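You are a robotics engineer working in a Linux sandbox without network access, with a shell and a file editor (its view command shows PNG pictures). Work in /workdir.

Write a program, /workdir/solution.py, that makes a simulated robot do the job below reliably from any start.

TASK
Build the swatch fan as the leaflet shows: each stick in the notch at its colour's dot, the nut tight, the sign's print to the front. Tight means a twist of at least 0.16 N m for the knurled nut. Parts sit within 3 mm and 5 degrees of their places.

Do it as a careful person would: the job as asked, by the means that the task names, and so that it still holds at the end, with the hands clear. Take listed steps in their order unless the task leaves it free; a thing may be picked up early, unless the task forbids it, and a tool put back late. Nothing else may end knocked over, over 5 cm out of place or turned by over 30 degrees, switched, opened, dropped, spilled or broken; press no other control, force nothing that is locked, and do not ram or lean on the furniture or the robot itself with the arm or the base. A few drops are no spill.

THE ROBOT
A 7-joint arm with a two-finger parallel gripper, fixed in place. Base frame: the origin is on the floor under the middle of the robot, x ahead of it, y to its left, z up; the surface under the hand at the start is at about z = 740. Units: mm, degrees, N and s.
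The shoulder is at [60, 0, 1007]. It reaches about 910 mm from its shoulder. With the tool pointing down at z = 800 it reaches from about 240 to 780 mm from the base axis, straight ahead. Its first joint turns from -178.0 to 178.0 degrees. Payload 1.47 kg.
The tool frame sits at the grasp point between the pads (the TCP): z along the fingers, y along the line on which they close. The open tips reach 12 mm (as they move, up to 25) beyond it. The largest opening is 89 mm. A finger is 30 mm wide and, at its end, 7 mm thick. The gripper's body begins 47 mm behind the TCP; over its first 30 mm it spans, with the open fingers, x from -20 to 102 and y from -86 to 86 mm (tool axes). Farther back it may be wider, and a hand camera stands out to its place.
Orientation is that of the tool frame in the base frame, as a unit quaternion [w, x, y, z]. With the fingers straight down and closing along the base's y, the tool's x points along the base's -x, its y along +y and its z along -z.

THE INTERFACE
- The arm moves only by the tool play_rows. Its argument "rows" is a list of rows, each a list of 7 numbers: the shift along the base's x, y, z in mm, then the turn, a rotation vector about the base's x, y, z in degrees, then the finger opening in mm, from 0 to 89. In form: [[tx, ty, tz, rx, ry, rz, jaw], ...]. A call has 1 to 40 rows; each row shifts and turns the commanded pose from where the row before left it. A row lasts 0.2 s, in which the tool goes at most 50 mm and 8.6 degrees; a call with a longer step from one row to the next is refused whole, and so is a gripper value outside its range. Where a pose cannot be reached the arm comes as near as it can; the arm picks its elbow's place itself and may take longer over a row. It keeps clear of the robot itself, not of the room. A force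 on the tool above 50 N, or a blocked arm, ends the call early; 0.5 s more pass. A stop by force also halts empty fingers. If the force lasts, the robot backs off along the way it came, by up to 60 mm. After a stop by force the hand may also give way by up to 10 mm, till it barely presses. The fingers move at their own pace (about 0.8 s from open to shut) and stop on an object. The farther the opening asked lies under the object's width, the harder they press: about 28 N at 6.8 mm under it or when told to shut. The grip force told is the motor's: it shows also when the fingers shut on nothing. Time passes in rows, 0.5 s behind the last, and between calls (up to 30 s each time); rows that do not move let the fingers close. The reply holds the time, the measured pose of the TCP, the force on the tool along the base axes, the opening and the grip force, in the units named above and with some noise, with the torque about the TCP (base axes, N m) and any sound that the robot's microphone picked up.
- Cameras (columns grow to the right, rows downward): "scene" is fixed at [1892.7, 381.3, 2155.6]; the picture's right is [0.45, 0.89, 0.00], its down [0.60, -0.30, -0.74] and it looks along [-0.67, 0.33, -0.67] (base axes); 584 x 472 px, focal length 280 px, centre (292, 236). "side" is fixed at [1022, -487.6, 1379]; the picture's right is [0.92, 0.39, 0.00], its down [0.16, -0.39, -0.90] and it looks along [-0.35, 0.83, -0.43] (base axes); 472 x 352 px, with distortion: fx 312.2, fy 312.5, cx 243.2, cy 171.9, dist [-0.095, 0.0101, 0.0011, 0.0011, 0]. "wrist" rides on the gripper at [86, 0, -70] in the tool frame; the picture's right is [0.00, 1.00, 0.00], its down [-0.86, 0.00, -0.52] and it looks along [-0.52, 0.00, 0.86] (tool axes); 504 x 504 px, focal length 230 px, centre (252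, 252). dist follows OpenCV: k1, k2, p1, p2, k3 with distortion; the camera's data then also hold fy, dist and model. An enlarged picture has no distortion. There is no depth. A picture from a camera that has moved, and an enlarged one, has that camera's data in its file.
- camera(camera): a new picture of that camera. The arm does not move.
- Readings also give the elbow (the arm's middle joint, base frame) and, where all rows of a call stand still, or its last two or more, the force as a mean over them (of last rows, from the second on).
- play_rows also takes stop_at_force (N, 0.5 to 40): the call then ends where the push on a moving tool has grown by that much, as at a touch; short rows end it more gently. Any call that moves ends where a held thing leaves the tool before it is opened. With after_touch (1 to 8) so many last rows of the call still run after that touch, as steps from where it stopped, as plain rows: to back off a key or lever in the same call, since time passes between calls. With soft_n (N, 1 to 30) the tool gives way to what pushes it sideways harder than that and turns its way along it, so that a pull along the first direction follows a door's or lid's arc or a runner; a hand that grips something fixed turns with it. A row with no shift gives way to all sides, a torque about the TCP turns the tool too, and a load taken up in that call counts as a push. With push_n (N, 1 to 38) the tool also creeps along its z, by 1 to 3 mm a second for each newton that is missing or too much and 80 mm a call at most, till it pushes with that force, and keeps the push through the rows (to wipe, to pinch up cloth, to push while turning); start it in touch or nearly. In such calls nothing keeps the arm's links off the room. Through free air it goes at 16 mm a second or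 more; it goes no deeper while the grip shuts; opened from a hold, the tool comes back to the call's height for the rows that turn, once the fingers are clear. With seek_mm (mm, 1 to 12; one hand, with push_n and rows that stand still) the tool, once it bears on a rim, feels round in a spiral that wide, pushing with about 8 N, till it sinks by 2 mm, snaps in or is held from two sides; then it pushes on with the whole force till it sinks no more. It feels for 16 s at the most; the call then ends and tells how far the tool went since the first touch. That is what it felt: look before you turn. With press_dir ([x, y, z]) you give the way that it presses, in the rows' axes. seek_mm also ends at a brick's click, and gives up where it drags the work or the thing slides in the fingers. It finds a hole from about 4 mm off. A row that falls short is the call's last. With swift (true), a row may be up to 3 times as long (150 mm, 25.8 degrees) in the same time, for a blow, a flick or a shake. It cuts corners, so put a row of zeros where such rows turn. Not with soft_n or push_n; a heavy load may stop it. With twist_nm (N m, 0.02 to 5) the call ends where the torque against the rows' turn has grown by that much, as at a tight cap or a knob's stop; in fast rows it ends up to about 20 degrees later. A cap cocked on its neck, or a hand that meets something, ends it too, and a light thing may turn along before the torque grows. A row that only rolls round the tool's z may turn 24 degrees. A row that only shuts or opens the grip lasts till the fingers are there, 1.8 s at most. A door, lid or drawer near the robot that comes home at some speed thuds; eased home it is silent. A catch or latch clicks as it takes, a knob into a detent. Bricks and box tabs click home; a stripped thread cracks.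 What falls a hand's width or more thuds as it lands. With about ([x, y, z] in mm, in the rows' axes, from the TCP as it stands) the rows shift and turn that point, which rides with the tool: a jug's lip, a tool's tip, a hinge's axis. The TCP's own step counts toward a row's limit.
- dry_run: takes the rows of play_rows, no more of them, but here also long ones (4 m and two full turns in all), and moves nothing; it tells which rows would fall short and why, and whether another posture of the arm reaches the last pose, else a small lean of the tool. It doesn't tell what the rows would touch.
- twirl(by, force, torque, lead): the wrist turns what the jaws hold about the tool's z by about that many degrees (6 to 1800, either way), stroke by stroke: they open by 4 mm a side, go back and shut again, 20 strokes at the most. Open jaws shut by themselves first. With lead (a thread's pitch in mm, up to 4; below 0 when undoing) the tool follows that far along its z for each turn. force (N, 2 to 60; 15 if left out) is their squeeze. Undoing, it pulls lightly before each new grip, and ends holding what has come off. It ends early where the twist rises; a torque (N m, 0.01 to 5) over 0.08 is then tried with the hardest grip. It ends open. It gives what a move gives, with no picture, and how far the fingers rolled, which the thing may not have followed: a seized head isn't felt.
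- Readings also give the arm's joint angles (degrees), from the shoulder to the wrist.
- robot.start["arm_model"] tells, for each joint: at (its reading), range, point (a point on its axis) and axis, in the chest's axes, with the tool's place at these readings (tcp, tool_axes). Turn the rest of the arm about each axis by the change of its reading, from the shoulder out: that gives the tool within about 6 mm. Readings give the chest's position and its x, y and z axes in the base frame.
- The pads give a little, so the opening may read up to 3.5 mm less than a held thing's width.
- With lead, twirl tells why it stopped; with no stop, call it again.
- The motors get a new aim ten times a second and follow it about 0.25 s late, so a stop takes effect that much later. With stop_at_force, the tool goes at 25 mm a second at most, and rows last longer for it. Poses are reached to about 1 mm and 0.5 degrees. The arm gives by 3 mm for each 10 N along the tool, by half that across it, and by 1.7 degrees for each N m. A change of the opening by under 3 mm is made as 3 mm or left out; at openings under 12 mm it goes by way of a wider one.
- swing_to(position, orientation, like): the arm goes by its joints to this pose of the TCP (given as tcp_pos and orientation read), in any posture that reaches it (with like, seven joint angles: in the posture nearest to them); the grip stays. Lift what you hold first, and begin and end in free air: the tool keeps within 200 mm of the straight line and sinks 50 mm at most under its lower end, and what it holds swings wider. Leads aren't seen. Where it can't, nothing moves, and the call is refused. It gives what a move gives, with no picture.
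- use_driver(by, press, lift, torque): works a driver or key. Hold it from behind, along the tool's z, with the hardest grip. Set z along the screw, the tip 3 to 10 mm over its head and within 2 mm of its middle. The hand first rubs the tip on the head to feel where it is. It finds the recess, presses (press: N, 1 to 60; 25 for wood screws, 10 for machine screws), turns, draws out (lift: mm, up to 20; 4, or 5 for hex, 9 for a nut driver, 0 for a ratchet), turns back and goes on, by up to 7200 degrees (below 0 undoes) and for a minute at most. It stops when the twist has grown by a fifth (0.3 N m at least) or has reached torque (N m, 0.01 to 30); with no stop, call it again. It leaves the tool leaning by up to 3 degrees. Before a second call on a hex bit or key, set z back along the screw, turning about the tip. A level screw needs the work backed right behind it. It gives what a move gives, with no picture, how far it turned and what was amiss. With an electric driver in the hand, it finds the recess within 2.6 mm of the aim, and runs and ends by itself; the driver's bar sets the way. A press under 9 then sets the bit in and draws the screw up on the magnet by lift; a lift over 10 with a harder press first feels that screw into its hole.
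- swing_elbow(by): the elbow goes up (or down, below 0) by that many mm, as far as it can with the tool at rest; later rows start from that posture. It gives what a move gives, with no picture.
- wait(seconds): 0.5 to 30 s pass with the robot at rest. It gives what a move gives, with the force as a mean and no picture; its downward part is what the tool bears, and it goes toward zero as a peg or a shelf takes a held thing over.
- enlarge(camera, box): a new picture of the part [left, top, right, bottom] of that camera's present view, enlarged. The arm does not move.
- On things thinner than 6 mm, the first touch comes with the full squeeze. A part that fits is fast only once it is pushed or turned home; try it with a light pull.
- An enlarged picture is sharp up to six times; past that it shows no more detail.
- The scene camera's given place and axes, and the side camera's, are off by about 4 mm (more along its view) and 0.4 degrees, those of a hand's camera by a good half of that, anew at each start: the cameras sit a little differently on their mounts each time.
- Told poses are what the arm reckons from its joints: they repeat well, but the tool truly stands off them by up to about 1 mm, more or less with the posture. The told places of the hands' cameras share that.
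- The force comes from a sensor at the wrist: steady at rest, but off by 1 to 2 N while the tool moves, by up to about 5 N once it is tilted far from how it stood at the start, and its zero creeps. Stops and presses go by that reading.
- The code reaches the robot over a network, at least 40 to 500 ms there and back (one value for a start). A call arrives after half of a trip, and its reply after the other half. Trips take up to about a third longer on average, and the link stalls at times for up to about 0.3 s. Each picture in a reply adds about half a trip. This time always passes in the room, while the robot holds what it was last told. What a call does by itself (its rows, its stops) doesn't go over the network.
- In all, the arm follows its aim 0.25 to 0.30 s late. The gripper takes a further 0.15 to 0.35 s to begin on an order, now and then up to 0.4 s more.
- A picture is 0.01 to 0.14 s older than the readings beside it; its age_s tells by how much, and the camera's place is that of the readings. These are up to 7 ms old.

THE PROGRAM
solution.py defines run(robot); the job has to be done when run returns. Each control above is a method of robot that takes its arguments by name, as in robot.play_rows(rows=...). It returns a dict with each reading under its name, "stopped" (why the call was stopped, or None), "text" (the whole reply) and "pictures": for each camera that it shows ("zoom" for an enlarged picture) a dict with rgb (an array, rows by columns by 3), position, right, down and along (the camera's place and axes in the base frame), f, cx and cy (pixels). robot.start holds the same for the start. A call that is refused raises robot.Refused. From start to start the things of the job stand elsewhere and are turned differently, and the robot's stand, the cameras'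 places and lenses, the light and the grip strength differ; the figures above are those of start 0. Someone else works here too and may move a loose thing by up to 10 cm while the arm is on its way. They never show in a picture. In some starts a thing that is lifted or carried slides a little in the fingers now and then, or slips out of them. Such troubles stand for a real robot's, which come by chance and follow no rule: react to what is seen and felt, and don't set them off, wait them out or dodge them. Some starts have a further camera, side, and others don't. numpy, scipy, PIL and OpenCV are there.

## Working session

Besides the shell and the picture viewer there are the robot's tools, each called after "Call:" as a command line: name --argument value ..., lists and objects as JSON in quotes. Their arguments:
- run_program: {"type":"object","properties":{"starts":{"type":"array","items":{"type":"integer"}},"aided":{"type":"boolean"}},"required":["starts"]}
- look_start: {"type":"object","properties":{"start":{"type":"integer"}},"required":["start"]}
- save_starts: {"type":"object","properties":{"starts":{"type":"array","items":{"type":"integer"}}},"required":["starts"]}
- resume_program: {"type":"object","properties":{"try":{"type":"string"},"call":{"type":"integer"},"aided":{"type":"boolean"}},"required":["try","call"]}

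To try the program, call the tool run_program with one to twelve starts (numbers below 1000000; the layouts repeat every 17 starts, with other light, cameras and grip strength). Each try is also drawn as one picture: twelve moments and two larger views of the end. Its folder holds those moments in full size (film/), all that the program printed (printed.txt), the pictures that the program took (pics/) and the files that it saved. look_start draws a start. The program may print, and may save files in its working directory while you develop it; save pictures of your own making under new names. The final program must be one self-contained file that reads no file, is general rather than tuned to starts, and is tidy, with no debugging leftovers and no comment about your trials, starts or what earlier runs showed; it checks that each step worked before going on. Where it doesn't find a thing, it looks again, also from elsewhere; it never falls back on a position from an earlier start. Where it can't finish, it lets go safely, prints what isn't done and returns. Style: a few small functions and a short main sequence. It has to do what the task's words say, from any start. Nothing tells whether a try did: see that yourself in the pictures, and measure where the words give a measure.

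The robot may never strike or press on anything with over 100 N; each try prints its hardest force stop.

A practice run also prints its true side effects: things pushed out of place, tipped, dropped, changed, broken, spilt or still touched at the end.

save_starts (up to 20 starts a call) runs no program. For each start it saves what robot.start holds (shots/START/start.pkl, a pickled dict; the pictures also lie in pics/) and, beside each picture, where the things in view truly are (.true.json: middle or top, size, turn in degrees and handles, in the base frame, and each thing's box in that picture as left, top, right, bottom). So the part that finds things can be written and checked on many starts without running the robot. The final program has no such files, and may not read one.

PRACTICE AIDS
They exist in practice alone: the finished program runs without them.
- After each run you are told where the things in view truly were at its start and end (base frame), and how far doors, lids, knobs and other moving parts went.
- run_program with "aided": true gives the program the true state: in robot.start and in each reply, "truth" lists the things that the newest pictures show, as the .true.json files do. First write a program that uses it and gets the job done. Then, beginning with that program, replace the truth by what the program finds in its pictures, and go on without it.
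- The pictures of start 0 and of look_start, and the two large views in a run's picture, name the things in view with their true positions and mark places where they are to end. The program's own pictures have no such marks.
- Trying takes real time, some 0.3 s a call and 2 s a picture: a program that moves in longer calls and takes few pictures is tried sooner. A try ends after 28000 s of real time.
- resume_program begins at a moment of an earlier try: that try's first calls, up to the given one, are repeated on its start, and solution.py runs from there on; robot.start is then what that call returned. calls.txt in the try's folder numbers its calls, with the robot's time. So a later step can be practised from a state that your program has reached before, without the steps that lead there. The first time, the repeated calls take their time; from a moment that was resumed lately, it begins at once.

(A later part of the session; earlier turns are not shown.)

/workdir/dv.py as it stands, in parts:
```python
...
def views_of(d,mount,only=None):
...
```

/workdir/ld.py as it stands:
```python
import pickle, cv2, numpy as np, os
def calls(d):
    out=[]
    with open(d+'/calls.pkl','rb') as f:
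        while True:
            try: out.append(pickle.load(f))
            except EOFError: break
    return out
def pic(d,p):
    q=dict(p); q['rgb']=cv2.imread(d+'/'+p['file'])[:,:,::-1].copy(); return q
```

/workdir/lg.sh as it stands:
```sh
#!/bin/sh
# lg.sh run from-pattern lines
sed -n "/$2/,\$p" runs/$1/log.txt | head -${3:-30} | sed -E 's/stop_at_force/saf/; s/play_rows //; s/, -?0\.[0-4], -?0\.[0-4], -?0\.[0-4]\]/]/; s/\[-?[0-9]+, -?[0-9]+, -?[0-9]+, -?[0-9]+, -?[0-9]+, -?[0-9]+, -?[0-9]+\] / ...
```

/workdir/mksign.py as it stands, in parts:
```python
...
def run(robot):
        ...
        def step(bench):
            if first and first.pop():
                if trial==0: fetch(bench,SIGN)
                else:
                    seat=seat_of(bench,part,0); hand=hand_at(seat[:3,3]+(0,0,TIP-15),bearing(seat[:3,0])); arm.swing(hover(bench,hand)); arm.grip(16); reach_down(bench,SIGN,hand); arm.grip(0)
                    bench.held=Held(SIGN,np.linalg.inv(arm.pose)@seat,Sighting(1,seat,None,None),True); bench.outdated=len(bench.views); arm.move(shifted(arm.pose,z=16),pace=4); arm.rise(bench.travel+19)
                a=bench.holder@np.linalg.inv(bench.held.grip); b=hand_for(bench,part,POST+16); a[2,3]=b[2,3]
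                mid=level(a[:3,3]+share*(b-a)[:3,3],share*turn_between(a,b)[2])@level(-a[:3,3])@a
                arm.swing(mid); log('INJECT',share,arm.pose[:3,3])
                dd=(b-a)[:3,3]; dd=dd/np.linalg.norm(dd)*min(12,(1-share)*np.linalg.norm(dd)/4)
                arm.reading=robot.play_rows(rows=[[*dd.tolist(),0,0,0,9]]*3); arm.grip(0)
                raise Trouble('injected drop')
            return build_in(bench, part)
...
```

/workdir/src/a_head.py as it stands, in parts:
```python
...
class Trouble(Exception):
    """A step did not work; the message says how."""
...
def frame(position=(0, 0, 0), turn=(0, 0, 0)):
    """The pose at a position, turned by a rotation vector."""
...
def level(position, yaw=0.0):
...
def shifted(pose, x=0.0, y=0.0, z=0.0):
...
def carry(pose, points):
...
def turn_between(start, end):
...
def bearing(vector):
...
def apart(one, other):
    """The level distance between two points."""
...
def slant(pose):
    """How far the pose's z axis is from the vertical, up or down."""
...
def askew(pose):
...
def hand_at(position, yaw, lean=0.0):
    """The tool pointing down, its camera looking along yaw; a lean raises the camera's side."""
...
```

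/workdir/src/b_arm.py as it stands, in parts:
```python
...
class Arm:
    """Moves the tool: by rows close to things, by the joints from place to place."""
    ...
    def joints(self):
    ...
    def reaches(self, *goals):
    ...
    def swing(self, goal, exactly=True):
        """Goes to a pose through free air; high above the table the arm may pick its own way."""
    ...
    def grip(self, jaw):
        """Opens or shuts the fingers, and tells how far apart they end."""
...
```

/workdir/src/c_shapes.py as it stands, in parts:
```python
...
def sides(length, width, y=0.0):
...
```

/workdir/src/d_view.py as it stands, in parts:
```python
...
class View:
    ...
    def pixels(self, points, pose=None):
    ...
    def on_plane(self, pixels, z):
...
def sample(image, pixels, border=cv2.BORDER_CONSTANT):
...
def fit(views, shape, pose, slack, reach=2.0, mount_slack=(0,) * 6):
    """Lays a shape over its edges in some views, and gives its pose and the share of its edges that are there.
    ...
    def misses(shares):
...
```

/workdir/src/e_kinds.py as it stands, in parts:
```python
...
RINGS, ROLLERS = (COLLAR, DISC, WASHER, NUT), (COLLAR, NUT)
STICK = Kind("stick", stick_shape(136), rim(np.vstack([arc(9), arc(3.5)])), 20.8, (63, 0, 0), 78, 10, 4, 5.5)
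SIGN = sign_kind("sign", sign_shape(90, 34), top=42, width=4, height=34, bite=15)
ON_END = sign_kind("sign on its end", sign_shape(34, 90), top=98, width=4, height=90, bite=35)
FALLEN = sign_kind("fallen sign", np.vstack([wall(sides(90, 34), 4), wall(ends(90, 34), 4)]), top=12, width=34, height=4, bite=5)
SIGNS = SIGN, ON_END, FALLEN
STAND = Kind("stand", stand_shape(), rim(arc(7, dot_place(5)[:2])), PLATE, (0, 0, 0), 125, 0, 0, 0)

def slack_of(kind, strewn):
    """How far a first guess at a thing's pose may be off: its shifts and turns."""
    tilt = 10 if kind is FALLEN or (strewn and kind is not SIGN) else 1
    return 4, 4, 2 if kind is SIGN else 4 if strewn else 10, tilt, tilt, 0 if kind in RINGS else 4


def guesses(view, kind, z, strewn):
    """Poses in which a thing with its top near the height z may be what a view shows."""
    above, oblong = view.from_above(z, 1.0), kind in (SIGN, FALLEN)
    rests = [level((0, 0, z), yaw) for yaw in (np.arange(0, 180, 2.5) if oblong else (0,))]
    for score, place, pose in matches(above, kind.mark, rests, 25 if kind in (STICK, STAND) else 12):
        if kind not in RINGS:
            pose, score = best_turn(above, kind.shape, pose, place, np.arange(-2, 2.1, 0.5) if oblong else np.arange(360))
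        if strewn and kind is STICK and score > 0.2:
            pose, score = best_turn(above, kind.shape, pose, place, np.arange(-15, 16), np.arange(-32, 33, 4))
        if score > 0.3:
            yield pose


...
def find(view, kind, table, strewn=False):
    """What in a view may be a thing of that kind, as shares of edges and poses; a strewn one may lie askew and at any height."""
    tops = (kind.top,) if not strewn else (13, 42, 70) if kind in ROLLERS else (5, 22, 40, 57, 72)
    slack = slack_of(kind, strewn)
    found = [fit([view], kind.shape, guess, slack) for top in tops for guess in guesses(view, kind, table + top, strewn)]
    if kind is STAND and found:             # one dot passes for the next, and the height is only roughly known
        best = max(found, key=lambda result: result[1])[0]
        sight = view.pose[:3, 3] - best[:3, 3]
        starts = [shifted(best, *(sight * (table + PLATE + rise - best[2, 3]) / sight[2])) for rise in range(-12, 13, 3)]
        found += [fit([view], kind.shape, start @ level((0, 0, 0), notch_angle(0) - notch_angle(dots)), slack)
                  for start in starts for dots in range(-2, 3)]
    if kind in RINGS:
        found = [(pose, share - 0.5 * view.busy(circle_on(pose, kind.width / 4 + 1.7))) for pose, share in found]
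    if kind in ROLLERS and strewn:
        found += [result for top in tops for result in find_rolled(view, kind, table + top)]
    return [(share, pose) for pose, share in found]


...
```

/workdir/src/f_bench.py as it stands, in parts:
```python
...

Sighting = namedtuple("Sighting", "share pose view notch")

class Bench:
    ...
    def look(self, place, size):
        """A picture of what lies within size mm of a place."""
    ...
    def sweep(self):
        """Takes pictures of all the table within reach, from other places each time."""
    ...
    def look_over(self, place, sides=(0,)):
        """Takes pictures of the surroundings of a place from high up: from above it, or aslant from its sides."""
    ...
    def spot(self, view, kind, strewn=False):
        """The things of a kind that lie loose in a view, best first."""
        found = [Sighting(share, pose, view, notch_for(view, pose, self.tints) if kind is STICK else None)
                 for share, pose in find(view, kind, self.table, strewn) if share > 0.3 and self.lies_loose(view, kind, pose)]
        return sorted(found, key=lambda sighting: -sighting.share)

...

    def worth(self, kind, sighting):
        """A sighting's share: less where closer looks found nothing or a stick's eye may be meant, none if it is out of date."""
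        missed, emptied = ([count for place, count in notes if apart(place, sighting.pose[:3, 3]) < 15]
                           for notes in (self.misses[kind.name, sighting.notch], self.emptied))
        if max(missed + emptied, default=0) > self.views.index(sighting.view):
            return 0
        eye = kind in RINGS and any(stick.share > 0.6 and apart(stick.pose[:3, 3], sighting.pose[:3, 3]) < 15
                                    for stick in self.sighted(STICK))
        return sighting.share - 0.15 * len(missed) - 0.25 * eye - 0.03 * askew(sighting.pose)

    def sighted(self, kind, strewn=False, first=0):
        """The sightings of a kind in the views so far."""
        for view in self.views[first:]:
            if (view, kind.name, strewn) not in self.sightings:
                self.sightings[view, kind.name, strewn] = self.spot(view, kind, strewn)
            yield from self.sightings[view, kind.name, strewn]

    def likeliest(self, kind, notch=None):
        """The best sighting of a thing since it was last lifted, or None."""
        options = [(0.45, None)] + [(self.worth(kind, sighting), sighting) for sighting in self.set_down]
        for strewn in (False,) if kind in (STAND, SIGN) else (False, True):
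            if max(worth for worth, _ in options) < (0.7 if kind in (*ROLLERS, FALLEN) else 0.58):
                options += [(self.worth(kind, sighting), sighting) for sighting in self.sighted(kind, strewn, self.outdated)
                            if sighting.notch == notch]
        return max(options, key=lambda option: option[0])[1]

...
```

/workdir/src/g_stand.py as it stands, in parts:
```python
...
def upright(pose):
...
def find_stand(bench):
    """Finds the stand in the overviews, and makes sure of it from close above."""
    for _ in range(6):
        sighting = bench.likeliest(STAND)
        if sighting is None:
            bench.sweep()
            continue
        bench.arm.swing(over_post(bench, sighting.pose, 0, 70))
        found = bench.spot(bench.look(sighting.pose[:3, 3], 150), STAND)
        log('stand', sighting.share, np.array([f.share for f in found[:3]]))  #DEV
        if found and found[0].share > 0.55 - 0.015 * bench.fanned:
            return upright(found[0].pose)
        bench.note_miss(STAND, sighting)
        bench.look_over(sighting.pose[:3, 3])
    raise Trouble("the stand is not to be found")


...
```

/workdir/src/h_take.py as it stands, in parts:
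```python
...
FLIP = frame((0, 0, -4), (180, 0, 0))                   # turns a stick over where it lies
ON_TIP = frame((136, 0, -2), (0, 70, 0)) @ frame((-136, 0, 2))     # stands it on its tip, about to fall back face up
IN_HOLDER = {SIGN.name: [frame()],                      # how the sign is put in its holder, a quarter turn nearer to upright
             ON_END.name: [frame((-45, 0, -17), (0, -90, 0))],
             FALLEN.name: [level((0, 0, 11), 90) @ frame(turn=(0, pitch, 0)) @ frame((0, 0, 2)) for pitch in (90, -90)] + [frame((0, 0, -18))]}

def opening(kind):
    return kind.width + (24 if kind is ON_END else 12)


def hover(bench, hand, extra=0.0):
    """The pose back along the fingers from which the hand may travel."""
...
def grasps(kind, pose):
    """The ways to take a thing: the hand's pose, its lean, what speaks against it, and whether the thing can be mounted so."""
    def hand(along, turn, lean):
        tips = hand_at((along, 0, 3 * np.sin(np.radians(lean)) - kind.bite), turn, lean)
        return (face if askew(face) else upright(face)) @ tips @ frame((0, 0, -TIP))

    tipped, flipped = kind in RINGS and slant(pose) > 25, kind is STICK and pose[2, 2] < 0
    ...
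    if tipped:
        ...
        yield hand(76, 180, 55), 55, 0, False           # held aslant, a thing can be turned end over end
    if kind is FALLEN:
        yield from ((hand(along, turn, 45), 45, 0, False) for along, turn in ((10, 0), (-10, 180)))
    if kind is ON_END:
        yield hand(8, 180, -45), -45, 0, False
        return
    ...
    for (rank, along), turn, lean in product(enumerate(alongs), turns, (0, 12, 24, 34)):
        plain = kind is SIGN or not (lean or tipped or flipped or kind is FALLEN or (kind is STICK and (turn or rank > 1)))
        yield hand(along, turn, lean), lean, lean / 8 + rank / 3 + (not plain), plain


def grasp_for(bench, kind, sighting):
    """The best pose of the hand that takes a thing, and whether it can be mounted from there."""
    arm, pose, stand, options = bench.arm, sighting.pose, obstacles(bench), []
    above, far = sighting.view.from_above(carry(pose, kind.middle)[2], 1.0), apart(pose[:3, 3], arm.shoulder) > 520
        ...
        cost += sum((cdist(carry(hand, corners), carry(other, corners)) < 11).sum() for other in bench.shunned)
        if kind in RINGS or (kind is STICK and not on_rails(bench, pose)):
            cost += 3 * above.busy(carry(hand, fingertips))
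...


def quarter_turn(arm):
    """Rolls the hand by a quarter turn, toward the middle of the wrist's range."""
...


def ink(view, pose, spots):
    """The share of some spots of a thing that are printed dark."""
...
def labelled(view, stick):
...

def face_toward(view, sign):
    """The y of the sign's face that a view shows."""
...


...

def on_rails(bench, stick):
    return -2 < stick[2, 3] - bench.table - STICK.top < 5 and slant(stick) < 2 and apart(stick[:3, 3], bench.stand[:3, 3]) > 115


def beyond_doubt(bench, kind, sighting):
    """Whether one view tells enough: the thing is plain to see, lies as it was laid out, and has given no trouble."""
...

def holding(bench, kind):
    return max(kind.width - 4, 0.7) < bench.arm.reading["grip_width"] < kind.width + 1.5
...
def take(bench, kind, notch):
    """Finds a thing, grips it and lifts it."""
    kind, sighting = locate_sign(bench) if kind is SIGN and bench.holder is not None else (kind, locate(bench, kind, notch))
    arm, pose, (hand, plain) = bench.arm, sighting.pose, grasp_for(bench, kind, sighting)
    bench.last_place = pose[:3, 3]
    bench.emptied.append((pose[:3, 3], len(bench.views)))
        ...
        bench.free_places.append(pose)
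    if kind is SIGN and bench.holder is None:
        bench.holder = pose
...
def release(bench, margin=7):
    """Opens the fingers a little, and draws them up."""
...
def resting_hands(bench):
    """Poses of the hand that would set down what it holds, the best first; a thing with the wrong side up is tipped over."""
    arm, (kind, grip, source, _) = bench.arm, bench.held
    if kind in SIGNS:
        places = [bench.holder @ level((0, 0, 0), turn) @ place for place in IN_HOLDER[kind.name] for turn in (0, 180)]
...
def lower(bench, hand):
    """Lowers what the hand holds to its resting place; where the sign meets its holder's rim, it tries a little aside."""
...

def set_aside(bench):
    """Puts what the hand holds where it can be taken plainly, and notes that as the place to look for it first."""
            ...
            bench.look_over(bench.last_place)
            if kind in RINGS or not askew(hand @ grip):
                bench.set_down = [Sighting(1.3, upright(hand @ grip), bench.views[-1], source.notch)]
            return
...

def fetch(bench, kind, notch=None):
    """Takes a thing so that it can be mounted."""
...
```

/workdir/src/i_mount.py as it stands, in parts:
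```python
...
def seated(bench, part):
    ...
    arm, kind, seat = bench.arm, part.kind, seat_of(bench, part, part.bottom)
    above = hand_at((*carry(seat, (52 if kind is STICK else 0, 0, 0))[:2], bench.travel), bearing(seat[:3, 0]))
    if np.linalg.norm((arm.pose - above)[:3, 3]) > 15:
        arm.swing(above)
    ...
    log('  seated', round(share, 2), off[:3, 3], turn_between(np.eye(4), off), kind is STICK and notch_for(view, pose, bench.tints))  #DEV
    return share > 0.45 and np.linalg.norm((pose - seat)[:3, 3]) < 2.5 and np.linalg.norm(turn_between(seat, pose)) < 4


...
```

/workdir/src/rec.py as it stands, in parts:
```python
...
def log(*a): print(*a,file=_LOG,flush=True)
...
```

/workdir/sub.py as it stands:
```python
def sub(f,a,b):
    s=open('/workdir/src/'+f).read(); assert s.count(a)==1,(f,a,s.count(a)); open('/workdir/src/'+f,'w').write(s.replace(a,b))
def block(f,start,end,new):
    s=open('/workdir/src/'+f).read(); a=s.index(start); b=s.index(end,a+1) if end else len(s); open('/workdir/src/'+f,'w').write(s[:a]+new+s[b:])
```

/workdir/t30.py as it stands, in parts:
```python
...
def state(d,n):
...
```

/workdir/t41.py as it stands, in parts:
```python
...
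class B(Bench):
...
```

```bash
cd /workdir && ./lg.sh 025_start75 "404.26, -143.13" 32 190; cat dv.py | head -20
```

```text
sight fallen sign None [ 404.59 -143.38  740.64] [(0.79, array([ 404.26, -143.13,  743.47]), 153.7, 1), (0.78, array([ 404.25, -143.13,  743.46]), 153.7, 1)]
#218 1383.6s swing_to {} [404.3, -143.2, 874.6] F [-0.2, -0.2, 0.1] w 45.5 0.0 
#219 1388.1s {(19, [-0.0, 0.1, -91.9], 46.0), 'saf': 5} [404.4, -143.3, 783.6] F [-0.2, 0.0, 0.1] w 45.5 0.1 
#220 1391.4s {(13, [-0.1, 0.2, -19.9], 46.0), 'saf': 3} [404.5, -143.3, 764.0] F [-0.2, -0.2, 0.0] w 45.5 0.0 
#221 1392.9s {(2, [0.0, 0.0, 0.0], 26.0)} [404.5, -143.4, 764.7] F [-1.7, 0.7, 6.2] w 34.0 20.8 
#222 1394.4s {(4, [0.0, 0.0, 16.0], 26.0)} [404.6, -143.1, 780.3] F [0.1, -0.2, 0.0] w 34.0 21.4 
#223 1396.1s {(5, [-0.4, 0.6, 134.5], 26.0)} [403.3, -142.5, 914.2] F [-0.1, 0.1, -0.3] w 25.5 0.0 heard: thud | stopped in row 5: the held thing left the tool; the commanded pose is now the
TROUBLE the sign it slipped from the fingers
#224 1397.8s {(2, [0.0, 0.0, 0.0], 0.0)} [403.5, -142.6, 914.3] F [0.0, 0.1, 0.0] w 0.0 22.4 
#225 swing_to {'position': [292.4058434827604, -248.10067448752477, 989.5999999999999], 'like': [-35.87258785247969, -50.51159527852767, -18.250456986905437, 162.7611433193031, 0.51977873077
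#226 1400.2s {(6, [-111.1, -105.5, 75.3, -12.6, -28.1, 3.9], 0.0)} [291.5, -247.7, 989.2] F [-0.1, 0.2, 0.2] w 0.0 23.2 
#227 pic
#228 1401.9s swing_to {} [328.9, -112.0, 989.9] F [-0.6, 0.0, -0.2] w 0.0 22.7 
#229 pic
#230 1403.7s swing_to {} [399.7, 10.6, 989.7] F [0.0, 0.0, -0.2] w 0.0 22.6 
#231 pic
#232 1405.9s swing_to {} [372.9, -175.2, 947.5] F [-0.2, 0.3, 0.1] w 0.0 23.0 
#233 1407.9s swing_to {} [346.2, -361.1, 904.7] F [-0.2, 0.1, -0.1] w 0.0 23.4 
#234 pic
#235 1412.5s swing_to {} [406.2, -364.2, 905.4] F [-0.1, -0.3, 0.0] w 0.0 22.1 
#236 pic
  holder sign on its end 0.13 [ 0.23  6.56 59.68] [0.19 4.03 0.05]
  holder sign 0.21 [-0.49 -4.4   0.71] [-0.4  -5.35  0.04]
guess 0.7 [ 410.66 -177.42  802.28] 3 True
#237 1440.1s swing_to {} [450.9, -273.5, 890.1] F [-0.1, 0.2, -0.2] w 0.0 22.4 
#238 1443.0s swing_to {} [495.8, -183.3, 874.5] F [-0.3, 0.2, -0.5] w 0.0 22.3 
#239 1444.7s {(2, [0.0, 0.0, 0.0], 46.0)} [496.0, -183.1, 874.8] F [-0.2, 0.3, -0.4] w 46.5 0.0 
#240 pic
#241 1448.0s swing_to {} [496.1, -183.3, 874.7] F [-0.2, 0.2, -0.4] w 46.5 0.2 
#242 pic
sight fallen sign None [ 410.65 -177.33  800.29] [(0.56, array([ 367.98, -231.75,  746.27]), 86.8, 1), (0.56, array([ 367.91, -231.74,  746.15]), 86.8, 1)]
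#243 1455.6s {(2, [0.0, 0.0, 39.9], 46.0)} [495.9, -183.1, 915.1] F [-0.2, 0.4, -0.2] w 46.5 0.0 
import pickle, cv2, numpy as np, sys, time
from ld import calls, pic
from mont import mont
import glob
for f in sorted(glob.glob('/workdir/src/[a-y]_*.py')): exec(compile(open(f).read(),f,'exec'))
CAM=np.eye(4); CAM[:3,3]=(86,0,-70); CAM[:3,:3]=Rotation.from_matrix(np.array([[0,1,0],[-0.8572,0,-0.515],[-0.515,0,0.8572]]).T).as_matrix()
def old(f,mount,jaw=0):
    d=pickle.load(open(f,'rb')); told=frame(d['position']); told[:3,:3]=np.array([d['right'],d['down'],d['along']]).T
    return view_of(d,told@np.linalg.inv(CAM),jaw,mount)
def pose_of(o):
    p=frame(o['tcp_pos']); p[:3,:3]=Rotation.from_quat(np.roll(o['orientation'],-1)).as_matrix(); return p
def views_of(d,mount,only=None):
    out={}; last=None
    for n,name,kw,o in calls(d):
        if 'tcp_pos' in o: last=o
        if name=='enlarge' and (only is None or n in only):
            v=view_of(pic(d,o['pictures']['zoom']),pose_of(last),last['grip_width'],mount); v.hand=pose_of(last); v.n=n; out[n]=v
    return out
def draw(v,items,k=1,text='',crop=None):
    im=np.clip(v.rgb,0,255).astype(np.uint8)[:,:,::-1].copy(); im[v.clear==0]=im[v.clear==0]//2+np.array([60,0,0],np.uint8)
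```

```bash
cd /workdir && cat > pm.py <<'EOF'
import cv2,numpy as np,sys
d='runs/'+sys.argv[1]+'/'; ns=[int(n) for n in sys.argv[2:]]; S=400 if len(ns)>4 else 504; C=3 if len(ns)>4 else 2
ims=[cv2.putText(cv2.resize(cv2.imread(d+f'p{n:04d}_zoom.png'),(S,S)),str(n),(5,20),0,0.7,(0,255,255),2) for n in ns]
while len(ims)%C: ims.append(ims[0]*0)
cv2.imwrite('v/a.png',np.vstack([np.hstack(ims[i:i+C]) for i in range(0,len(ims),C)]))
EOF
python3 pm.py 025_start75 215 227 229 231 240 242
```

```text
(no output)
```

View /workdir/v/a.png

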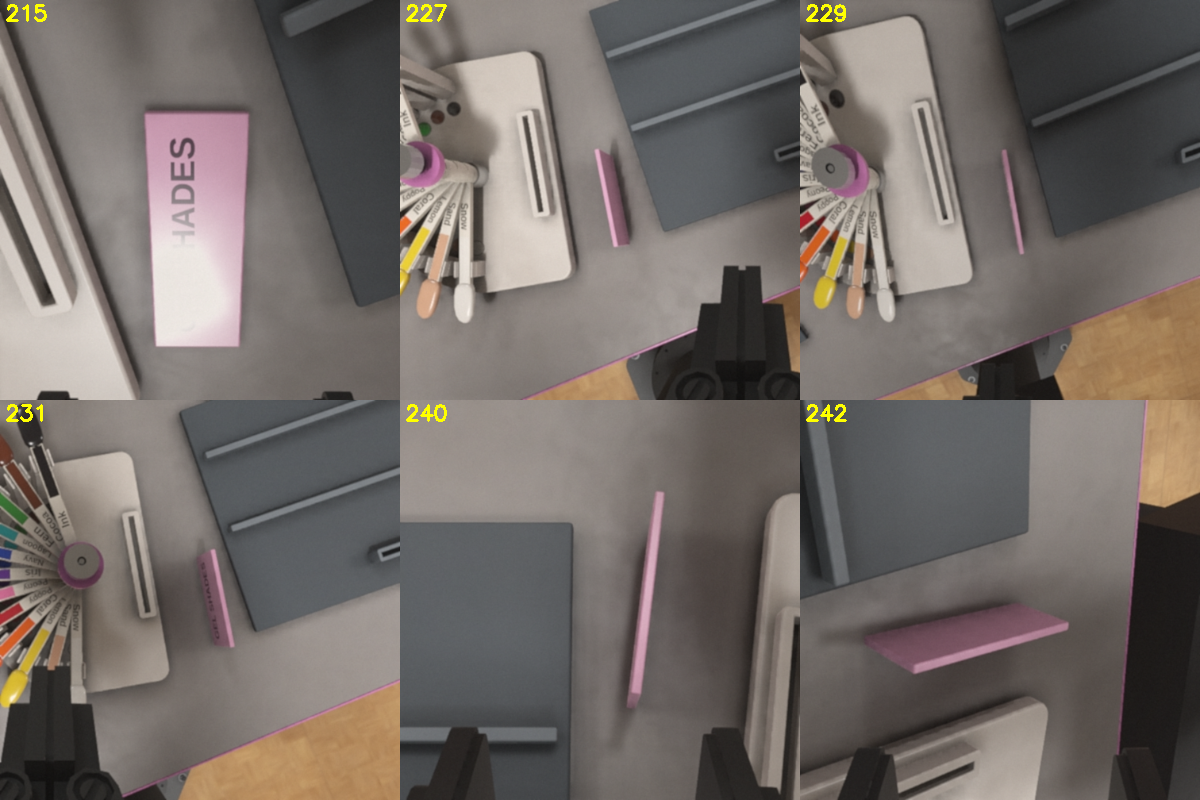

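```bash
cd /workdir && cat > t47.py <<'EOF'
import glob,re,cv2,numpy as np
ims=[]
for f in sorted(glob.glob('runs/0[12]*/log.txt')):
    L=open(f).read().split('\n')
    for i,l in enumerate(L):
        if l.startswith('sight sign'):
            n=int(re.match(r'#(\d+)',L[i-1]).group(1)); im=cv2.imread(f[:-7]+f'p{n:04d}_zoom.png')
            if im is not None:
                im=cv2.resize(im,(504,504))[215:385,60:444]; ims.append(cv2.putText(cv2.resize(im,(240,106)),f[5:-8].replace('start',''),(3,14),0,0.5,(0,255,255),1))
            break
print(len(ims)); ims=ims[-45:]
while len(ims)%5: ims.append(ims[0]*0)
cv2.imwrite('v/a.png',np.vstack([np.hstack(ims[i:i+5]) for i in range(0,len(ims),5)]))
EOF
python3 t47.py
```

```text
33
```

View /workdir/v/a.png

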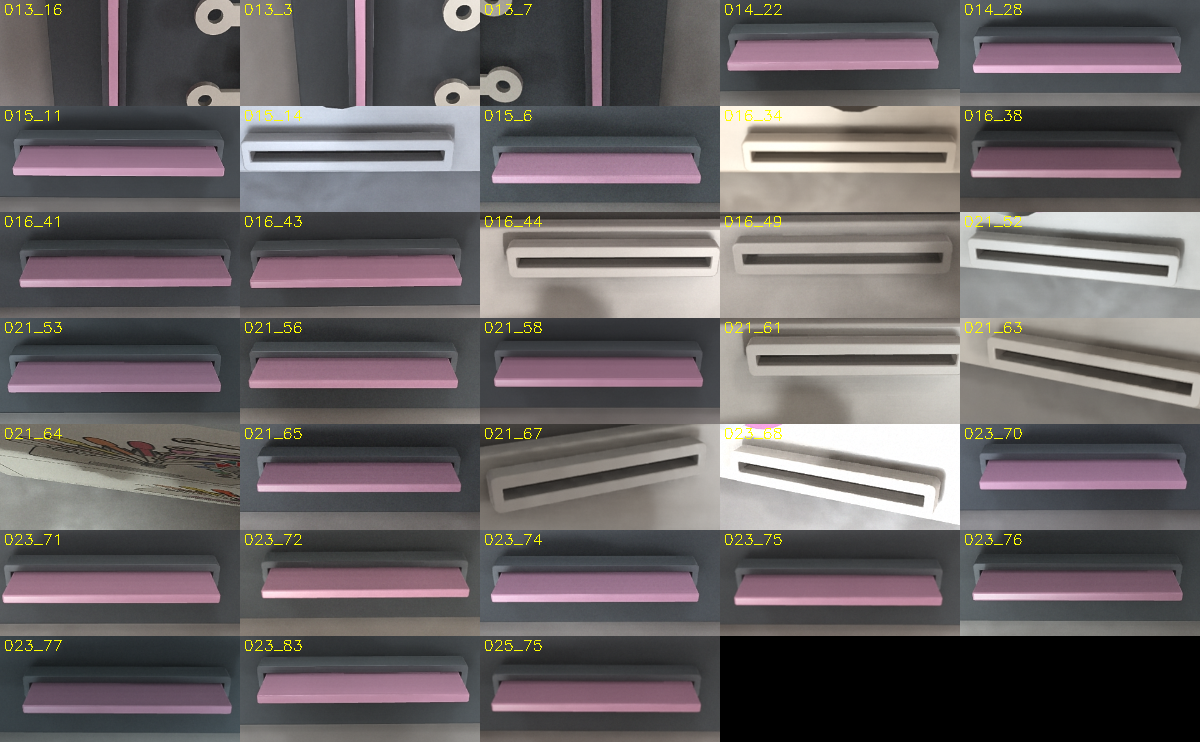

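```bash
cd /workdir && cat > /tmp/e.py <<'EOF'
import sys; sys.path.insert(0,'/workdir')
from sub import *
# kinds
sub('e_kinds.py','''SIGNS = SIGN, ON_END, FALLEN
''','''UPSIDE_DOWN = SIGN._replace(name="sign upside down")
STANDING, SIGNS = (SIGN, UPSIDE_DOWN, ON_END), (SIGN, UPSIDE_DOWN, ON_END, FALLEN)
''')
block('e_kinds.py','    tilt = 10 if kind is FALLEN','def guesses','''    tilt = 3 if kind in STANDING else 10 if strewn or kind is FALLEN else 1
    return 4, 4, 2 if kind in STANDING else 4 if strewn else 10, tilt, tilt, 0 if kind in RINGS else 4


''')
sub('e_kinds.py','kind in (SIGN, FALLEN)','kind in SIGNS')
sub('e_kinds.py','''    tops = (kind.top,) if not strewn else (13, 42, 70) if kind in ROLLERS else (5, 22, 40, 57, 72)
    slack = slack_of(kind, strewn)
''','''    others = (kind.top - 8, kind.top + 6) if kind in STANDING else (13, 42, 70) if kind in ROLLERS else (5, 22, 40, 57, 72)
    tops, slack = others if strewn else (kind.top,), slack_of(kind, strewn)
''')
sub('e_kinds.py','''    return [(share, pose) for pose, share in found]
''','''    return [(share, pose) for pose, share in found if kind not in SIGNS or pinkness(view, kind, pose) > 0.06]


def pinkness(view, kind, pose):
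    red, green, blue = np.float32(sample(view.rgb, view.pixels(carry(pose, kind.mark[:, :3] * (0.8, 0.6, 0)))[None])[0].T)
    return np.percentile(1 - 2 * green / (red + blue + 10), 70)
''')
# bench
sub('f_bench.py','"share pose view notch"','"kind share pose view notch"')
sub('f_bench.py','[Sighting(share, pose','[Sighting(kind, share, pose')
sub('f_bench.py','else 36\n','else max(36, kind.top)\n')
block('f_bench.py','    def worth','    def sighted','''    def worth(self, sighting):
        """A sighting's share: less where closer looks found nothing or a stick's eye may be meant, none if it is out of date."""
        kind, share, pose, view, notch = sighting
        missed, emptied = ([count for place, count in notes if apart(place, pose[:3, 3]) < 15]
                           for notes in (self.misses[kind.name, notch], self.emptied))
        if max(missed + emptied, default=0) > self.views.index(view):
            return 0
        eye = kind in RINGS and any(stick.share > 0.6 and apart(stick.pose[:3, 3], pose[:3, 3]) < 15 for stick in self.sighted(STICK))
        return share - 0.15 * len(missed) - 0.25 * eye - 0.03 * askew(pose)

''')
block('f_bench.py','    def likeliest',None,'''    def likeliest(self, kinds, notch=None):
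        """The best sighting of a thing, as one of some kinds, since it was last lifted, or None."""
        options = [(0.45, None)] + [(self.worth(sighting), sighting) for sighting in self.set_down]
        for strewn in (False,) if STAND in kinds else (False, True):
            if max(worth for worth, _ in options) < (0.7 if kinds[0] in ROLLERS else 0.58):
                options += [(self.worth(sighting), sighting) for kind in kinds
                            for sighting in self.sighted(kind, strewn, self.outdated) if sighting.notch == notch]
        return max(options, key=lambda option: option[0])[1]

    def note_miss(self, sighting):
        self.misses[sighting.kind.name, sighting.notch].append((sighting.pose[:3, 3], len(self.views)))


''')
sub('g_stand.py','bench.likeliest(STAND)','bench.likeliest([STAND])')
sub('g_stand.py','bench.note_miss(STAND, sighting)','bench.note_miss(sighting)')
# take
block('h_take.py','IN_HOLDER =','def opening','''IN_HOLDER = {                                           # how the sign goes in its holder: if it can, a quarter turn nearer to upright
    FALLEN.name: [level((0, 0, 11), 90) @ frame(turn=(0, pitch, 0)) @ frame((0, 0, 2)) for pitch in (90, -90)] + [frame((0, 0, -18))],
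    UPSIDE_DOWN.name: [frame((17, 0, 11), (0, 90, 0)), frame((-17, 0, 11), (0, -90, 0)), frame()],
    ON_END.name: [frame((-45, 0, -17), (0, -90, 0))],
    SIGN.name: [frame()]}


''')
block('h_take.py','    if kind is FALLEN:\n        yield from','    if kind is ON_END:','''    if kind in (FALLEN, UPSIDE_DOWN):
        yield from ((hand(along, turn, 45), 45, 0, False) for along, turn in ((10, 0), (-10, 180)))
''')
sub('h_take.py','or kind is FALLEN or (kind','or kind in SIGNS or (kind')
sub('h_take.py','def grasp_for(bench, kind, sighting):','def grasp_for(bench, sighting):')
sub('h_take.py','arm, pose, stand, options = bench.arm, sighting.pose,','arm, kind, pose, stand, options = bench.arm, sighting.kind, sighting.pose,')
sub('h_take.py','if kind in RINGS or (kind is STICK and not on_rails','if kind in (*RINGS, FALLEN) or (kind is STICK and not on_rails')
block('h_take.py','def quarter_turn','def ink','''def other_sides(bench, guess):
    """Poses of the hand for further looks: at both faces of a standing sign, else a quarter turn nearer the wrist's middle."""
    if guess.kind in STANDING:
        return [hand_at((*guess.pose[:2, 3], bench.travel + 15), bearing(guess.pose[:3, 0]) + side) for side in (90, -90)]
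    return [bench.arm.pose @ frame(turn=(0, 0, -90 if bench.arm.joints[6] > 0 else 90))]


''')
block('h_take.py','def face_toward','def on_rails','''def print_on(views, sign, xs, zs, faces=(-2, 2)):
    """How much ink some views show on a patch of a standing sign's faces."""
    shown = [2 * np.sign(carry(np.linalg.inv(sign), view.pose[:3, 3])[1]) for view in views]
    return sum(ink(view, sign, product(xs, (y,), zs)) for view, y in zip(views, shown) if y in faces)


def read_sign(views, kind, pose):
    """A standing sign's kind, and its pose with the print toward -y or, on its end, with x toward the top edge, which the print is near."""
    ways, text = (pose, pose @ level((0, 0, 0), 180)), range(-36, 37)
    log('  ink', [[round(print_on(views, way, *patch), 2) for way in ways] for patch in ((range(3, 9), range(-75, -10)), (text, range(-15, -9), (-2,)), (text, range(-21, -18), (-2,)))])  #DEV
    if kind is ON_END:
        return kind, max(ways, key=lambda way: print_on(views, way, range(3, 9), range(-75, -10)))
    high, low = (print_on(views, pose, text, band) for band in (range(-15, -9), range(-21, -18)))
    return SIGN if high >= low else UPSIDE_DOWN, max(ways, key=lambda way: print_on(views, way, text, range(-21, -9), (-2,)))


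''')
block('h_take.py','def beyond_doubt','def holding','''def beyond_doubt(bench, sighting):
    """Whether one view tells enough: the thing is plain to see, lies as it was laid out, and has given no trouble."""
    kind, share, pose, view, _ = sighting
    return (kind not in SIGNS and bench.last_place is None and share > (0.78 if kind in ROLLERS else 0.7)
            and (kind is not STICK or (on_rails(bench, pose) and labelled(view, pose))))


def sight(bench, guess):
    """A close look for a thing; where that leaves a doubt, it is also looked at from other sides."""
    kind, notch, middle = guess.kind, guess.notch, carry(guess.pose, guess.kind.middle)
    views = [bench.look(middle, kind.size + 16)]
    found = [close for close in bench.spot(views[0], kind) if close.notch == notch]
    if not (found and beyond_doubt(bench, found[0])):
        for hand in other_sides(bench, guess):
            bench.arm.swing(hand, exactly=False)
            views.append(bench.look(middle, kind.size + 16))
        seen = [close for view in views for strewn in (False, True) for close in bench.spot(view, kind, strewn)]
        fits = [fit(views, kind.shape, close.pose, slack_of(kind, True), reach) for close in seen if close.notch == notch for reach in (2, 5)]
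        found = [Sighting(kind, share, pose, views[0], notch) for pose, share in sorted(fits, key=lambda result: -result[1])]
    elif kind is STICK:
        eye = views[0].on_plane(views[0].pixels(found[0].pose[:3, 3]), bench.table + STICK.top)
        found = [found[0]._replace(pose=level(eye, bearing(found[0].pose[:3, 0])))]
    log('sight', kind.name, notch, middle, [(round(f.share, 2), f.pose[:3, 3], round(bearing(f.pose[:3, 0]), 1), round(slant(f.pose))) for f in found[:1]])  #DEV
    if not found or found[0].share < (0.65 if kind in ROLLERS else 0.55):
        bench.views += views
        return None
    pose = found[0].pose
    if kind is STICK and not any(labelled(view, pose) for view in views):
        pose = pose @ FLIP
    if kind in STANDING:
        kind, pose = read_sign(views[1:], kind, pose)
        pose = upright(pose @ frame((0, 0, -kind.height))) @ frame((0, 0, kind.height))     # as the fingers will straighten it
    return found[0]._replace(kind=kind, pose=pose)


def locate(bench, kinds, notch):
    """Goes above a thing and sights it from close by; where it is not, it looks around and then all over."""
    sweeps = bench.sweeps
    for tries in range(9):
        guess = bench.likeliest(kinds, notch)
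        if guess is None or (tries == 4 and bench.sweeps == sweeps):
            if bench.sweeps == sweeps + 2:
                break
            bench.sweep()
            continue
        close, (hand, _) = None, grasp_for(bench, guess)
        log('guess', guess.kind.name, round(guess.share, 2), guess.pose[:3, 3], round(slant(guess.pose)), hand is not None)  #DEV
        if hand is None:
            bench.note_miss(guess)
            continue
        try:
            bench.arm.swing(hover(bench, hand))
            bench.arm.grip(opening(guess.kind))
            close = sight(bench, guess)
        finally:
            if not close:
                bench.note_miss(guess)
        if close:
            return close
        bench.look_over(carry(guess.pose, guess.kind.middle))
    raise Trouble("it is not to be found within reach")


''')
block('h_take.py','    kind, sighting = locate_sign','    bench.last_place = pose','''    sighting = locate(bench, [SIGN, ON_END, FALLEN] if bench.holder is not None else [kind], notch)
    arm, kind, pose, (hand, plain) = bench.arm, sighting.kind, sighting.pose, grasp_for(bench, sighting)
''')
sub('h_take.py','if kind is SIGN and bench.holder is None:','if kind in SIGNS and bench.holder is None:')
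sub('h_take.py','''            if kind in RINGS or not askew(hand @ grip):
                bench.set_down = [Sighting(1.3, upright(hand @ grip), bench.views[-1], source.notch)]''','''            if kind in RINGS or not askew(hand @ grip):
                bench.set_down = [Sighting(kind, 1.3, upright(hand @ grip), bench.views[-1], source.notch)]''')
sub('i_mount.py','''bench.travel), bearing(seat[:3, 0]))
    if np.linalg.norm((arm.pose - above)[:3, 3]) > 15:''','''bench.travel), bearing(seat[:3, 0]) + 90 * (kind is SIGN))
    if kind is SIGN or np.linalg.norm((arm.pose - above)[:3, 3]) > 15:''')
sub('i_mount.py','''    return share > 0.45 and np.linalg.norm((pose - seat)[:3, 3]) < 2.5 and np.linalg.norm(turn_between(seat, pose)) < 4
''','''    if kind is SIGN: log('  print', print_on([view], pose, range(-36, 37), range(-15, -9)))  #DEV
    return (share > 0.45 and np.linalg.norm((pose - seat)[:3, 3]) < 2.5 and np.linalg.norm(turn_between(seat, pose)) < 4
            and (kind is not SIGN or print_on([view], pose, range(-36, 37), range(-15, -9)) > 0.03))
''')
EOF
python3 /tmp/e.py && sed -i 's/Sighting(1,seat/Sighting(SIGN,1,seat/' mksign.py && cat t41.py | head -20; cat t46.py | head -30
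```

```text
from t34 import *
class B(Bench):
    def __init__(s,st,vs):
        s.table,s.stand,s.tints,s.fanned=st['table'],st['stand'],st['tints'],0
        s.views,s.sightings,s.misses,s.emptied=vs,{},defaultdict(list),[]; s.begin_step()
from t41 import *
d='023_start75'; st=state(d,440)
ns=[n for n,name,kw,o in calls('runs/'+d) if name=='enlarge' and n>450 and kw['box'][2]-kw['box'][0]>200][:28]
vs=views_of('runs/'+d,st['mount'],ns); b=B(st,list(vs.values())); b.fanned=12; ims=[]
for n,v in vs.items():
    t=time.time(); f=b.spot(v,FALLEN); t1=time.time()-t; g=b.spot(v,FALLEN,True)
    print(n,round(t1,1),round(time.time()-t,1),*[f'{s.share:.2f}{s.pose[:3,3].round().astype(int).tolist()}t{slant(s.pose):.0f}' for s in f[:2]+g[:2]],flush=True)
    if len(ims)<8: ims.append(draw(v,[(FALLEN.shape,s.pose) for s in f[:2]],1,str(n)))
mont(ims,'v/a.png',4)
```

```bash
cd /workdir && cat > t48.py <<'EOF'
from t41 import *
import re
for d in ['021_start52','021_start61','021_start63','021_start64','021_start67','023_start68','023_start77','016_start34','023_start72']:
    txt=open(f'runs/{d}/log.txt').read()
    m=[m for m in re.finditer(r'sight sign None .*?\[\(([\d.]+), array\(\[(.*?)\]\)',txt) if float(m.group(1))>0.6][0]
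    true=np.array(eval(m.group(2))); st=state(d,300)
    ns=[n for n,name,kw,o in calls('runs/'+d) if name=='enlarge' and n<27]
    vs=views_of('runs/'+d,st['mount'],ns); b=B(st,list(vs.values())); b.fanned=12
    T=[];F=[]
    for n,v in vs.items():
        for s in b.spot(v,SIGN):
            (T if apart(s.pose[:3,3],true)<8 else F).append((round(s.share,2),round(float(pinkness(v,SIGN,s.pose)),2),int(apart(s.pose[:3,3],true))))
    print(d,sorted(T)[::-1][:4],'| false',sorted(F)[::-1][:3],flush=True)
EOF
python3 t48.py 2>&1 | tail -12 | sed 's/np.float[0-9]*//g' &
cat > t49.py <<'EOF'
from t41 import *
d='025_start75'; st=state('023_start75',440)
ns=[n for n,name,kw,o in calls('runs/'+d) if name=='enlarge' and 60<n<232 and kw['box'][2]-kw['box'][0]>240]
vs=views_of('runs/'+d,st['mount'],ns); b=B(st,list(vs.values())); b.fanned=12
for n,v in vs.items():
    out=[]
    for k in (SIGN,ON_END,FALLEN):
        t=time.time(); f=b.spot(v,k); out+=[f'{k.name[-4:]} {time.time()-t:.0f}s',*[f'{s.share:.2f}{s.pose[:3,3].round().astype(int).tolist()}p{pinkness(v,k,s.pose):.2f}' for s in f[:1]]]
    print(n,*out,flush=True)
EOF
python3 t49.py > o1.txt 2>&1; wait; cat o1.txt
```

```text
021_start52 [((0.87), 0.21, 1), ((0.81), 0.21, 1)] | false [((0.96), 0.08, 399), ((0.96), 0.08, 395), ((0.8), 0.1, 398)]
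021_start61 [((0.99), 0.21, 0), ((0.96), 0.21, 0), ((0.95), 0.21, 0), ((0.81), 0.19, 1)] | false [((0.97), 0.09, 287), ((0.97), 0.08, 287), ((0.96), 0.08, 286)]
021_start63 [((0.95), 0.19, 0), ((0.81), 0.2, 0), ((0.76), 0.21, 0), ((0.73), 0.19, 1)] | false [((0.76), 0.06, 339), ((0.72), 0.07, 358), ((0.66), 0.16, 36)]
021_start64 [((0.81), 0.18, 0), ((0.81), 0.17, 0)] | false [((0.69), 0.12, 486), ((0.6), 0.21, 538), ((0.6), 0.08, 172)]
021_start67 [((0.82), 0.21, 2), ((0.81), 0.2, 2)] | false [((0.5), 0.07, 659), ((0.49), 0.36, 785), ((0.49), 0.15, 16)]
023_start68 [((0.79), 0.21, 0), ((0.75), 0.21, 0)] | false [((0.98), 0.09, 352), ((0.79), 0.1, 354), ((0.76), 0.1, 351)]
023_start77 [((0.79), 0.17, 0), ((0.78), 0.17, 0)] | false [((0.6), 0.07, 171), ((0.59), 0.37, 542), ((0.59), 0.06, 154)]
016_start34 [((0.86), 0.22, 0), ((0.83), 0.23, 0), ((0.45), 0.26, 6)] | false [((0.99), 0.08, 352), ((0.86), 0.08, 355), ((0.83), 0.08, 351)]
023_start72 [((0.99), 0.21, 0), ((0.99), 0.21, 0), ((0.98), 0.21, 0), ((0.93), 0.2, 0)] | false [((0.55), 0.08, 91), ((0.54), 0.21, 635), ((0.53), 0.25, 596)]
82 sign 2s 0.49[361, -365, 782]p0.24  end 1s 0.35[360, -379, 838]p0.23 sign 3s 0.99[376, -364, 766]p0.25
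115 sign 2s 0.79[376, -361, 778]p0.25  end 1s 0.75[376, -363, 839]p0.24 sign 3s 0.47[398, -208, 751]p0.06
141 sign 2s 0.97[376, -362, 783]p0.24  end 1s 0.79[373, -381, 837]p0.23 sign 2s 0.60[358, -408, 762]p0.09
156 sign 0s 0.45[449, -100, 782]p0.10  end 0s 0.33[398, -66, 837]p0.11 sign 1s 0.42[459, -92, 752]p0.09
163 sign 0s 0.49[449, -100, 782]p0.10  end 0s 0.35[406, -97, 838]p0.10 sign 1s 0.41[459, -92, 750]p0.08
176 sign 1s 0.46[465, 52, 782]p0.10  end 1s 0.40[536, -53, 838]p0.07 sign 1s 0.43[468, 78, 753]p0.18
178 sign 1s 0.84[458, -104, 784]p0.21  end 1s 0.38[454, 46, 837]p0.57 sign 1s 0.44[515, 0, 747]p0.31
203 sign 2s 0.71[449, -110, 782]p0.08  end 1s 0.41[364, -321, 837]p0.15 sign 2s 0.89[405, -143, 743]p0.22
205 sign 2s 0.43[452, -240, 782]p0.06  end 1s 0.62[422, -153, 838]p0.26 sign 2s 0.99[405, -143, 743]p0.21
207 sign 2s 0.71[455, -96, 783]p0.08  end 1s 0.59[444, -3, 838]p0.07 sign 2s 0.88[405, -143, 744]p0.24
227 sign 2s 0.81[400, -158, 780]p0.20  end 1s 0.44[511, -79, 838]p0.10 sign 2s 0.43[429, -14, 754]p0.08
229 sign 2s 0.98[401, -156, 778]p0.21  end 1s 0.37[432, -2, 837]p0.25 sign 2s 0.61[242, -74, 755]p0.15
231 sign 2s 0.66[401, -153, 780]p0.22  end 1s 0.46[537, -30, 838]p0.06 sign 2s 0.47[493, -32, 754]p0.06
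```

```bash
cd /workdir && cat > /tmp/e.py <<'EOF'
import sys; sys.path.insert(0,'/workdir')
from sub import *
sub('e_kinds.py','1 - 2 * green / (red + blue + 10)','(red + blue - 2 * green) / (red + blue + 40)')
block('h_take.py','def set_aside','def fetch','''def note_rest(bench, kind, notch, pose):
    """Notes where a thing was set down, as the place to look for it first."""
    if kind in SIGNS and askew(pose):
        kind = SIGN if kind is ON_END else ON_END
        pose = bench.holder @ frame((0, 0, kind.height - SIGN.height))
    if kind in RINGS or not askew(pose):
        bench.set_down = [Sighting(kind, 1.3, upright(pose), bench.views[-1], notch)]


def set_aside(bench):
    """Puts what the hand holds where it can be taken more plainly."""
    arm, (kind, grip, source, _) = bench.arm, bench.held
    for hand in resting_hands(bench):
        above = shifted(hand, z=bench.travel + 60 - hand[2, 3])
        if arm.reaches(hand, above):
            arm.swing(above)
            lower(bench, hand)
            release(bench, 12)
            bench.look_over(bench.last_place)
            return note_rest(bench, kind, source.notch, hand @ grip)
    raise Trouble("there is no place to set it down")


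''')
EOF
python3 /tmp/e.py; sed -i "s/'021_start63','021_start64','021_start67',//" t48.py; python3 t48.py 2>&1 | tail -12 | sed 's/np.float[0-9]*//g' &
cat > t50.py <<'EOF'
# reach of all sign-righting poses in every layout
from t41 import *
import re,types
seen={}
for f in sorted(glob.glob('runs/0[12]*/log.txt'))[::-1]:
    d=f[5:-8]; lay=int(d.split('start')[1])%17; txt=open(f).read()
    ms=[m for m in re.finditer(r'sight sign None .*?\[\(([\d.]+), array\(\[(.*?)\]\), ([-\d.]+)',txt) if float(m.group(1))>0.6]
    if lay in seen or not ms or d.startswith(('025','024')): continue
    seen[lay]=1; holder=level(eval(ms[0].group(2)),float(ms[0].group(3)))
    arm=Arm(types.SimpleNamespace(start=calls('runs/'+d)[0][3])); b=types.SimpleNamespace(travel=875.,arm=arm)
    r=lambda h:int(arm.reaches(h,shifted(h,z=935-h[2,3])))
    out=[lay,holder[:2,3].round(),round(bearing(holder[:3,0])),'faces',[int(arm.reaches(h)) for h in other_sides(b,Sighting(SIGN,1,holder,None,None))]]
    for kind,pose in ((FALLEN,holder@frame((0,0,-18))),(UPSIDE_DOWN,holder),(ON_END,holder@level((0,0,56),0)),(ON_END,holder@level((0,0,56),180))):
        hs=[g[0] for g in grasps(kind,pose) if abs(g[1])==45]; grip=np.linalg.inv(hs[0])@pose
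        places=[holder@level((0,0,0),t)@p for p in IN_HOLDER[kind.name] for t in (0,180)]
        out+=[kind.name[-4:],[int(arm.reaches(h,hover(b,h))) for h in hs],[r(h) for p in places if (h:=p@np.linalg.inv(grip))[2,2]<-0.6]]
    print(*out,flush=True)
EOF
python3 t50.py > o1.txt 2>&1; wait; cat o1.txt
```

```text
021_start52 [((0.87), 0.16, 1), ((0.81), 0.16, 1)] | false [((0.52), 0.16, 11), ((0.49), 0.16, 10), ((0.44), 0.25, 567)]
021_start61 [((0.99), 0.16, 0), ((0.96), 0.16, 0), ((0.95), 0.16, 0), ((0.81), 0.15, 1)] | false [((0.65), 0.06, 28), ((0.51), 0.13, 634), ((0.49), 0.35, 566)]
023_start68 [((0.79), 0.17, 0), ((0.75), 0.17, 0)] | false [((0.58), 0.08, 23), ((0.53), 0.19, 22), ((0.47), 0.29, 569)]
023_start77 [((0.79), 0.13, 0), ((0.78), 0.14, 0)] | false [((0.59), 0.3, 542), ((0.43), 0.38, 541), ((0.43), 0.13, 9)]
016_start34 [((0.86), 0.18, 0), ((0.83), 0.18, 0), ((0.45), 0.18, 6)] | false [((0.5), 0.18, 548), ((0.48), 0.28, 569), ((0.45), 0.18, 790)]
023_start72 [((0.99), 0.16, 0), ((0.99), 0.16, 0), ((0.98), 0.16, 0), ((0.93), 0.16, 0)] | false [((0.54), 0.13, 635), ((0.53), 0.19, 596), ((0.49), 0.16, 607)]
15 [682. -67.] 142 faces [1, 1] sign [1, 0] [0, 1, 1, 0] down [1, 0] [0, 1, 1, 0]  end [1] [0, 1]  end [0] [0, 1]
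9 [ 388. -443.] 86 faces [1, 1] sign [1, 0] [1, 1, 1, 0] down [1, 0] [0, 1, 1, 0]  end [1] [0, 1]  end [0] [0, 1]
8 [612.  72.] 121 faces [1, 1] sign [1, 0] [0, 1, 1, 1] down [1, 0] [1, 1, 1, 1]  end [1] [1, 1]  end [1] [1, 1]
7 [ 376. -363.] 86 faces [1, 1] sign [1, 0] [1, 1, 1, 1] down [1, 0] [1, 1, 1, 1]  end [1] [1, 1]  end [1] [1, 1]
6 [615.  25.] 140 faces [1, 1] sign [1, 0] [0, 1, 1, 0] down [1, 0] [0, 1, 1, 0]  end [1] [0, 1]  end [0] [0, 1]
4 [ 426. -306.] 85 faces [1, 1] sign [1, 1] [1, 1, 1, 1] down [1, 1] [1, 1, 1, 1]  end [1] [1, 1]  end [1] [1, 1]
3 [609.  37.] 131 faces [1, 1] sign [1, 0] [0, 1, 1, 1] down [1, 0] [1, 1, 1, 1]  end [1] [1, 1]  end [0] [1, 1]
2 [679.  59.] 148 faces [1, 1] sign [1, 0] [0, 1, 1, 0] down [1, 0] [0, 1, 1, 0]  end [1] [0, 1]  end [0] [0, 1]
0 [681.  17.] 142 faces [1, 1] sign [1, 0] [0, 1, 1, 0] down [1, 0] [0, 1, 1, 0]  end [1] [0, 1]  end [0] [0, 1]
16 [725.  -9.] 137 faces [1, 1] sign [1, 0] [0, 1, 1, 0] down [1, 0] [0, 1, 1, 0]  end [1] [0, 1]  end [0] [0, 1]
14 [606. 100.] 138 faces [1, 1] sign [1, 0] [0, 1, 1, 0] down [1, 0] [1, 1, 1, 0]  end [1] [0, 1]  end [0] [0, 1]
13 [ 389. -471.] 94 faces [1, 1] sign [1, 0] [1, 1, 1, 0] down [1, 0] [0, 1, 1, 0]  end [1] [0, 1]  end [0] [0, 1]
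12 [548. 103.] 138 faces [1, 1] sign [1, 0] [1, 1, 1, 1] down [1, 0] [1, 1, 1, 1]  end [1] [1, 1]  end [1] [1, 1]
10 [578.  60.] 140 faces [1, 1] sign [1, 0] [1, 1, 1, 1] down [1, 0] [1, 1, 1, 1]  end [1] [1, 1]  end [0] [1, 1]
5 [736.   6.] 137 faces [1, 1] sign [1, 0] [0, 1, 1, 0] down [1, 0] [0, 1, 1, 0]  end [1] [0, 1]  end [0] [0, 1]
1 [703.  -0.] 155 faces [1, 1] sign [1, 0] [0, 1, 1, 0] down [1, 0] [0, 1, 1, 0]  end [1] [0, 1]  end [0] [0, 1]
11 [606.  66.] 147 faces [1, 1] sign [1, 0] [1, 1, 1, 0] down [1, 0] [0, 1, 1, 0]  end [1] [0, 1]  end [0] [0, 1]
```

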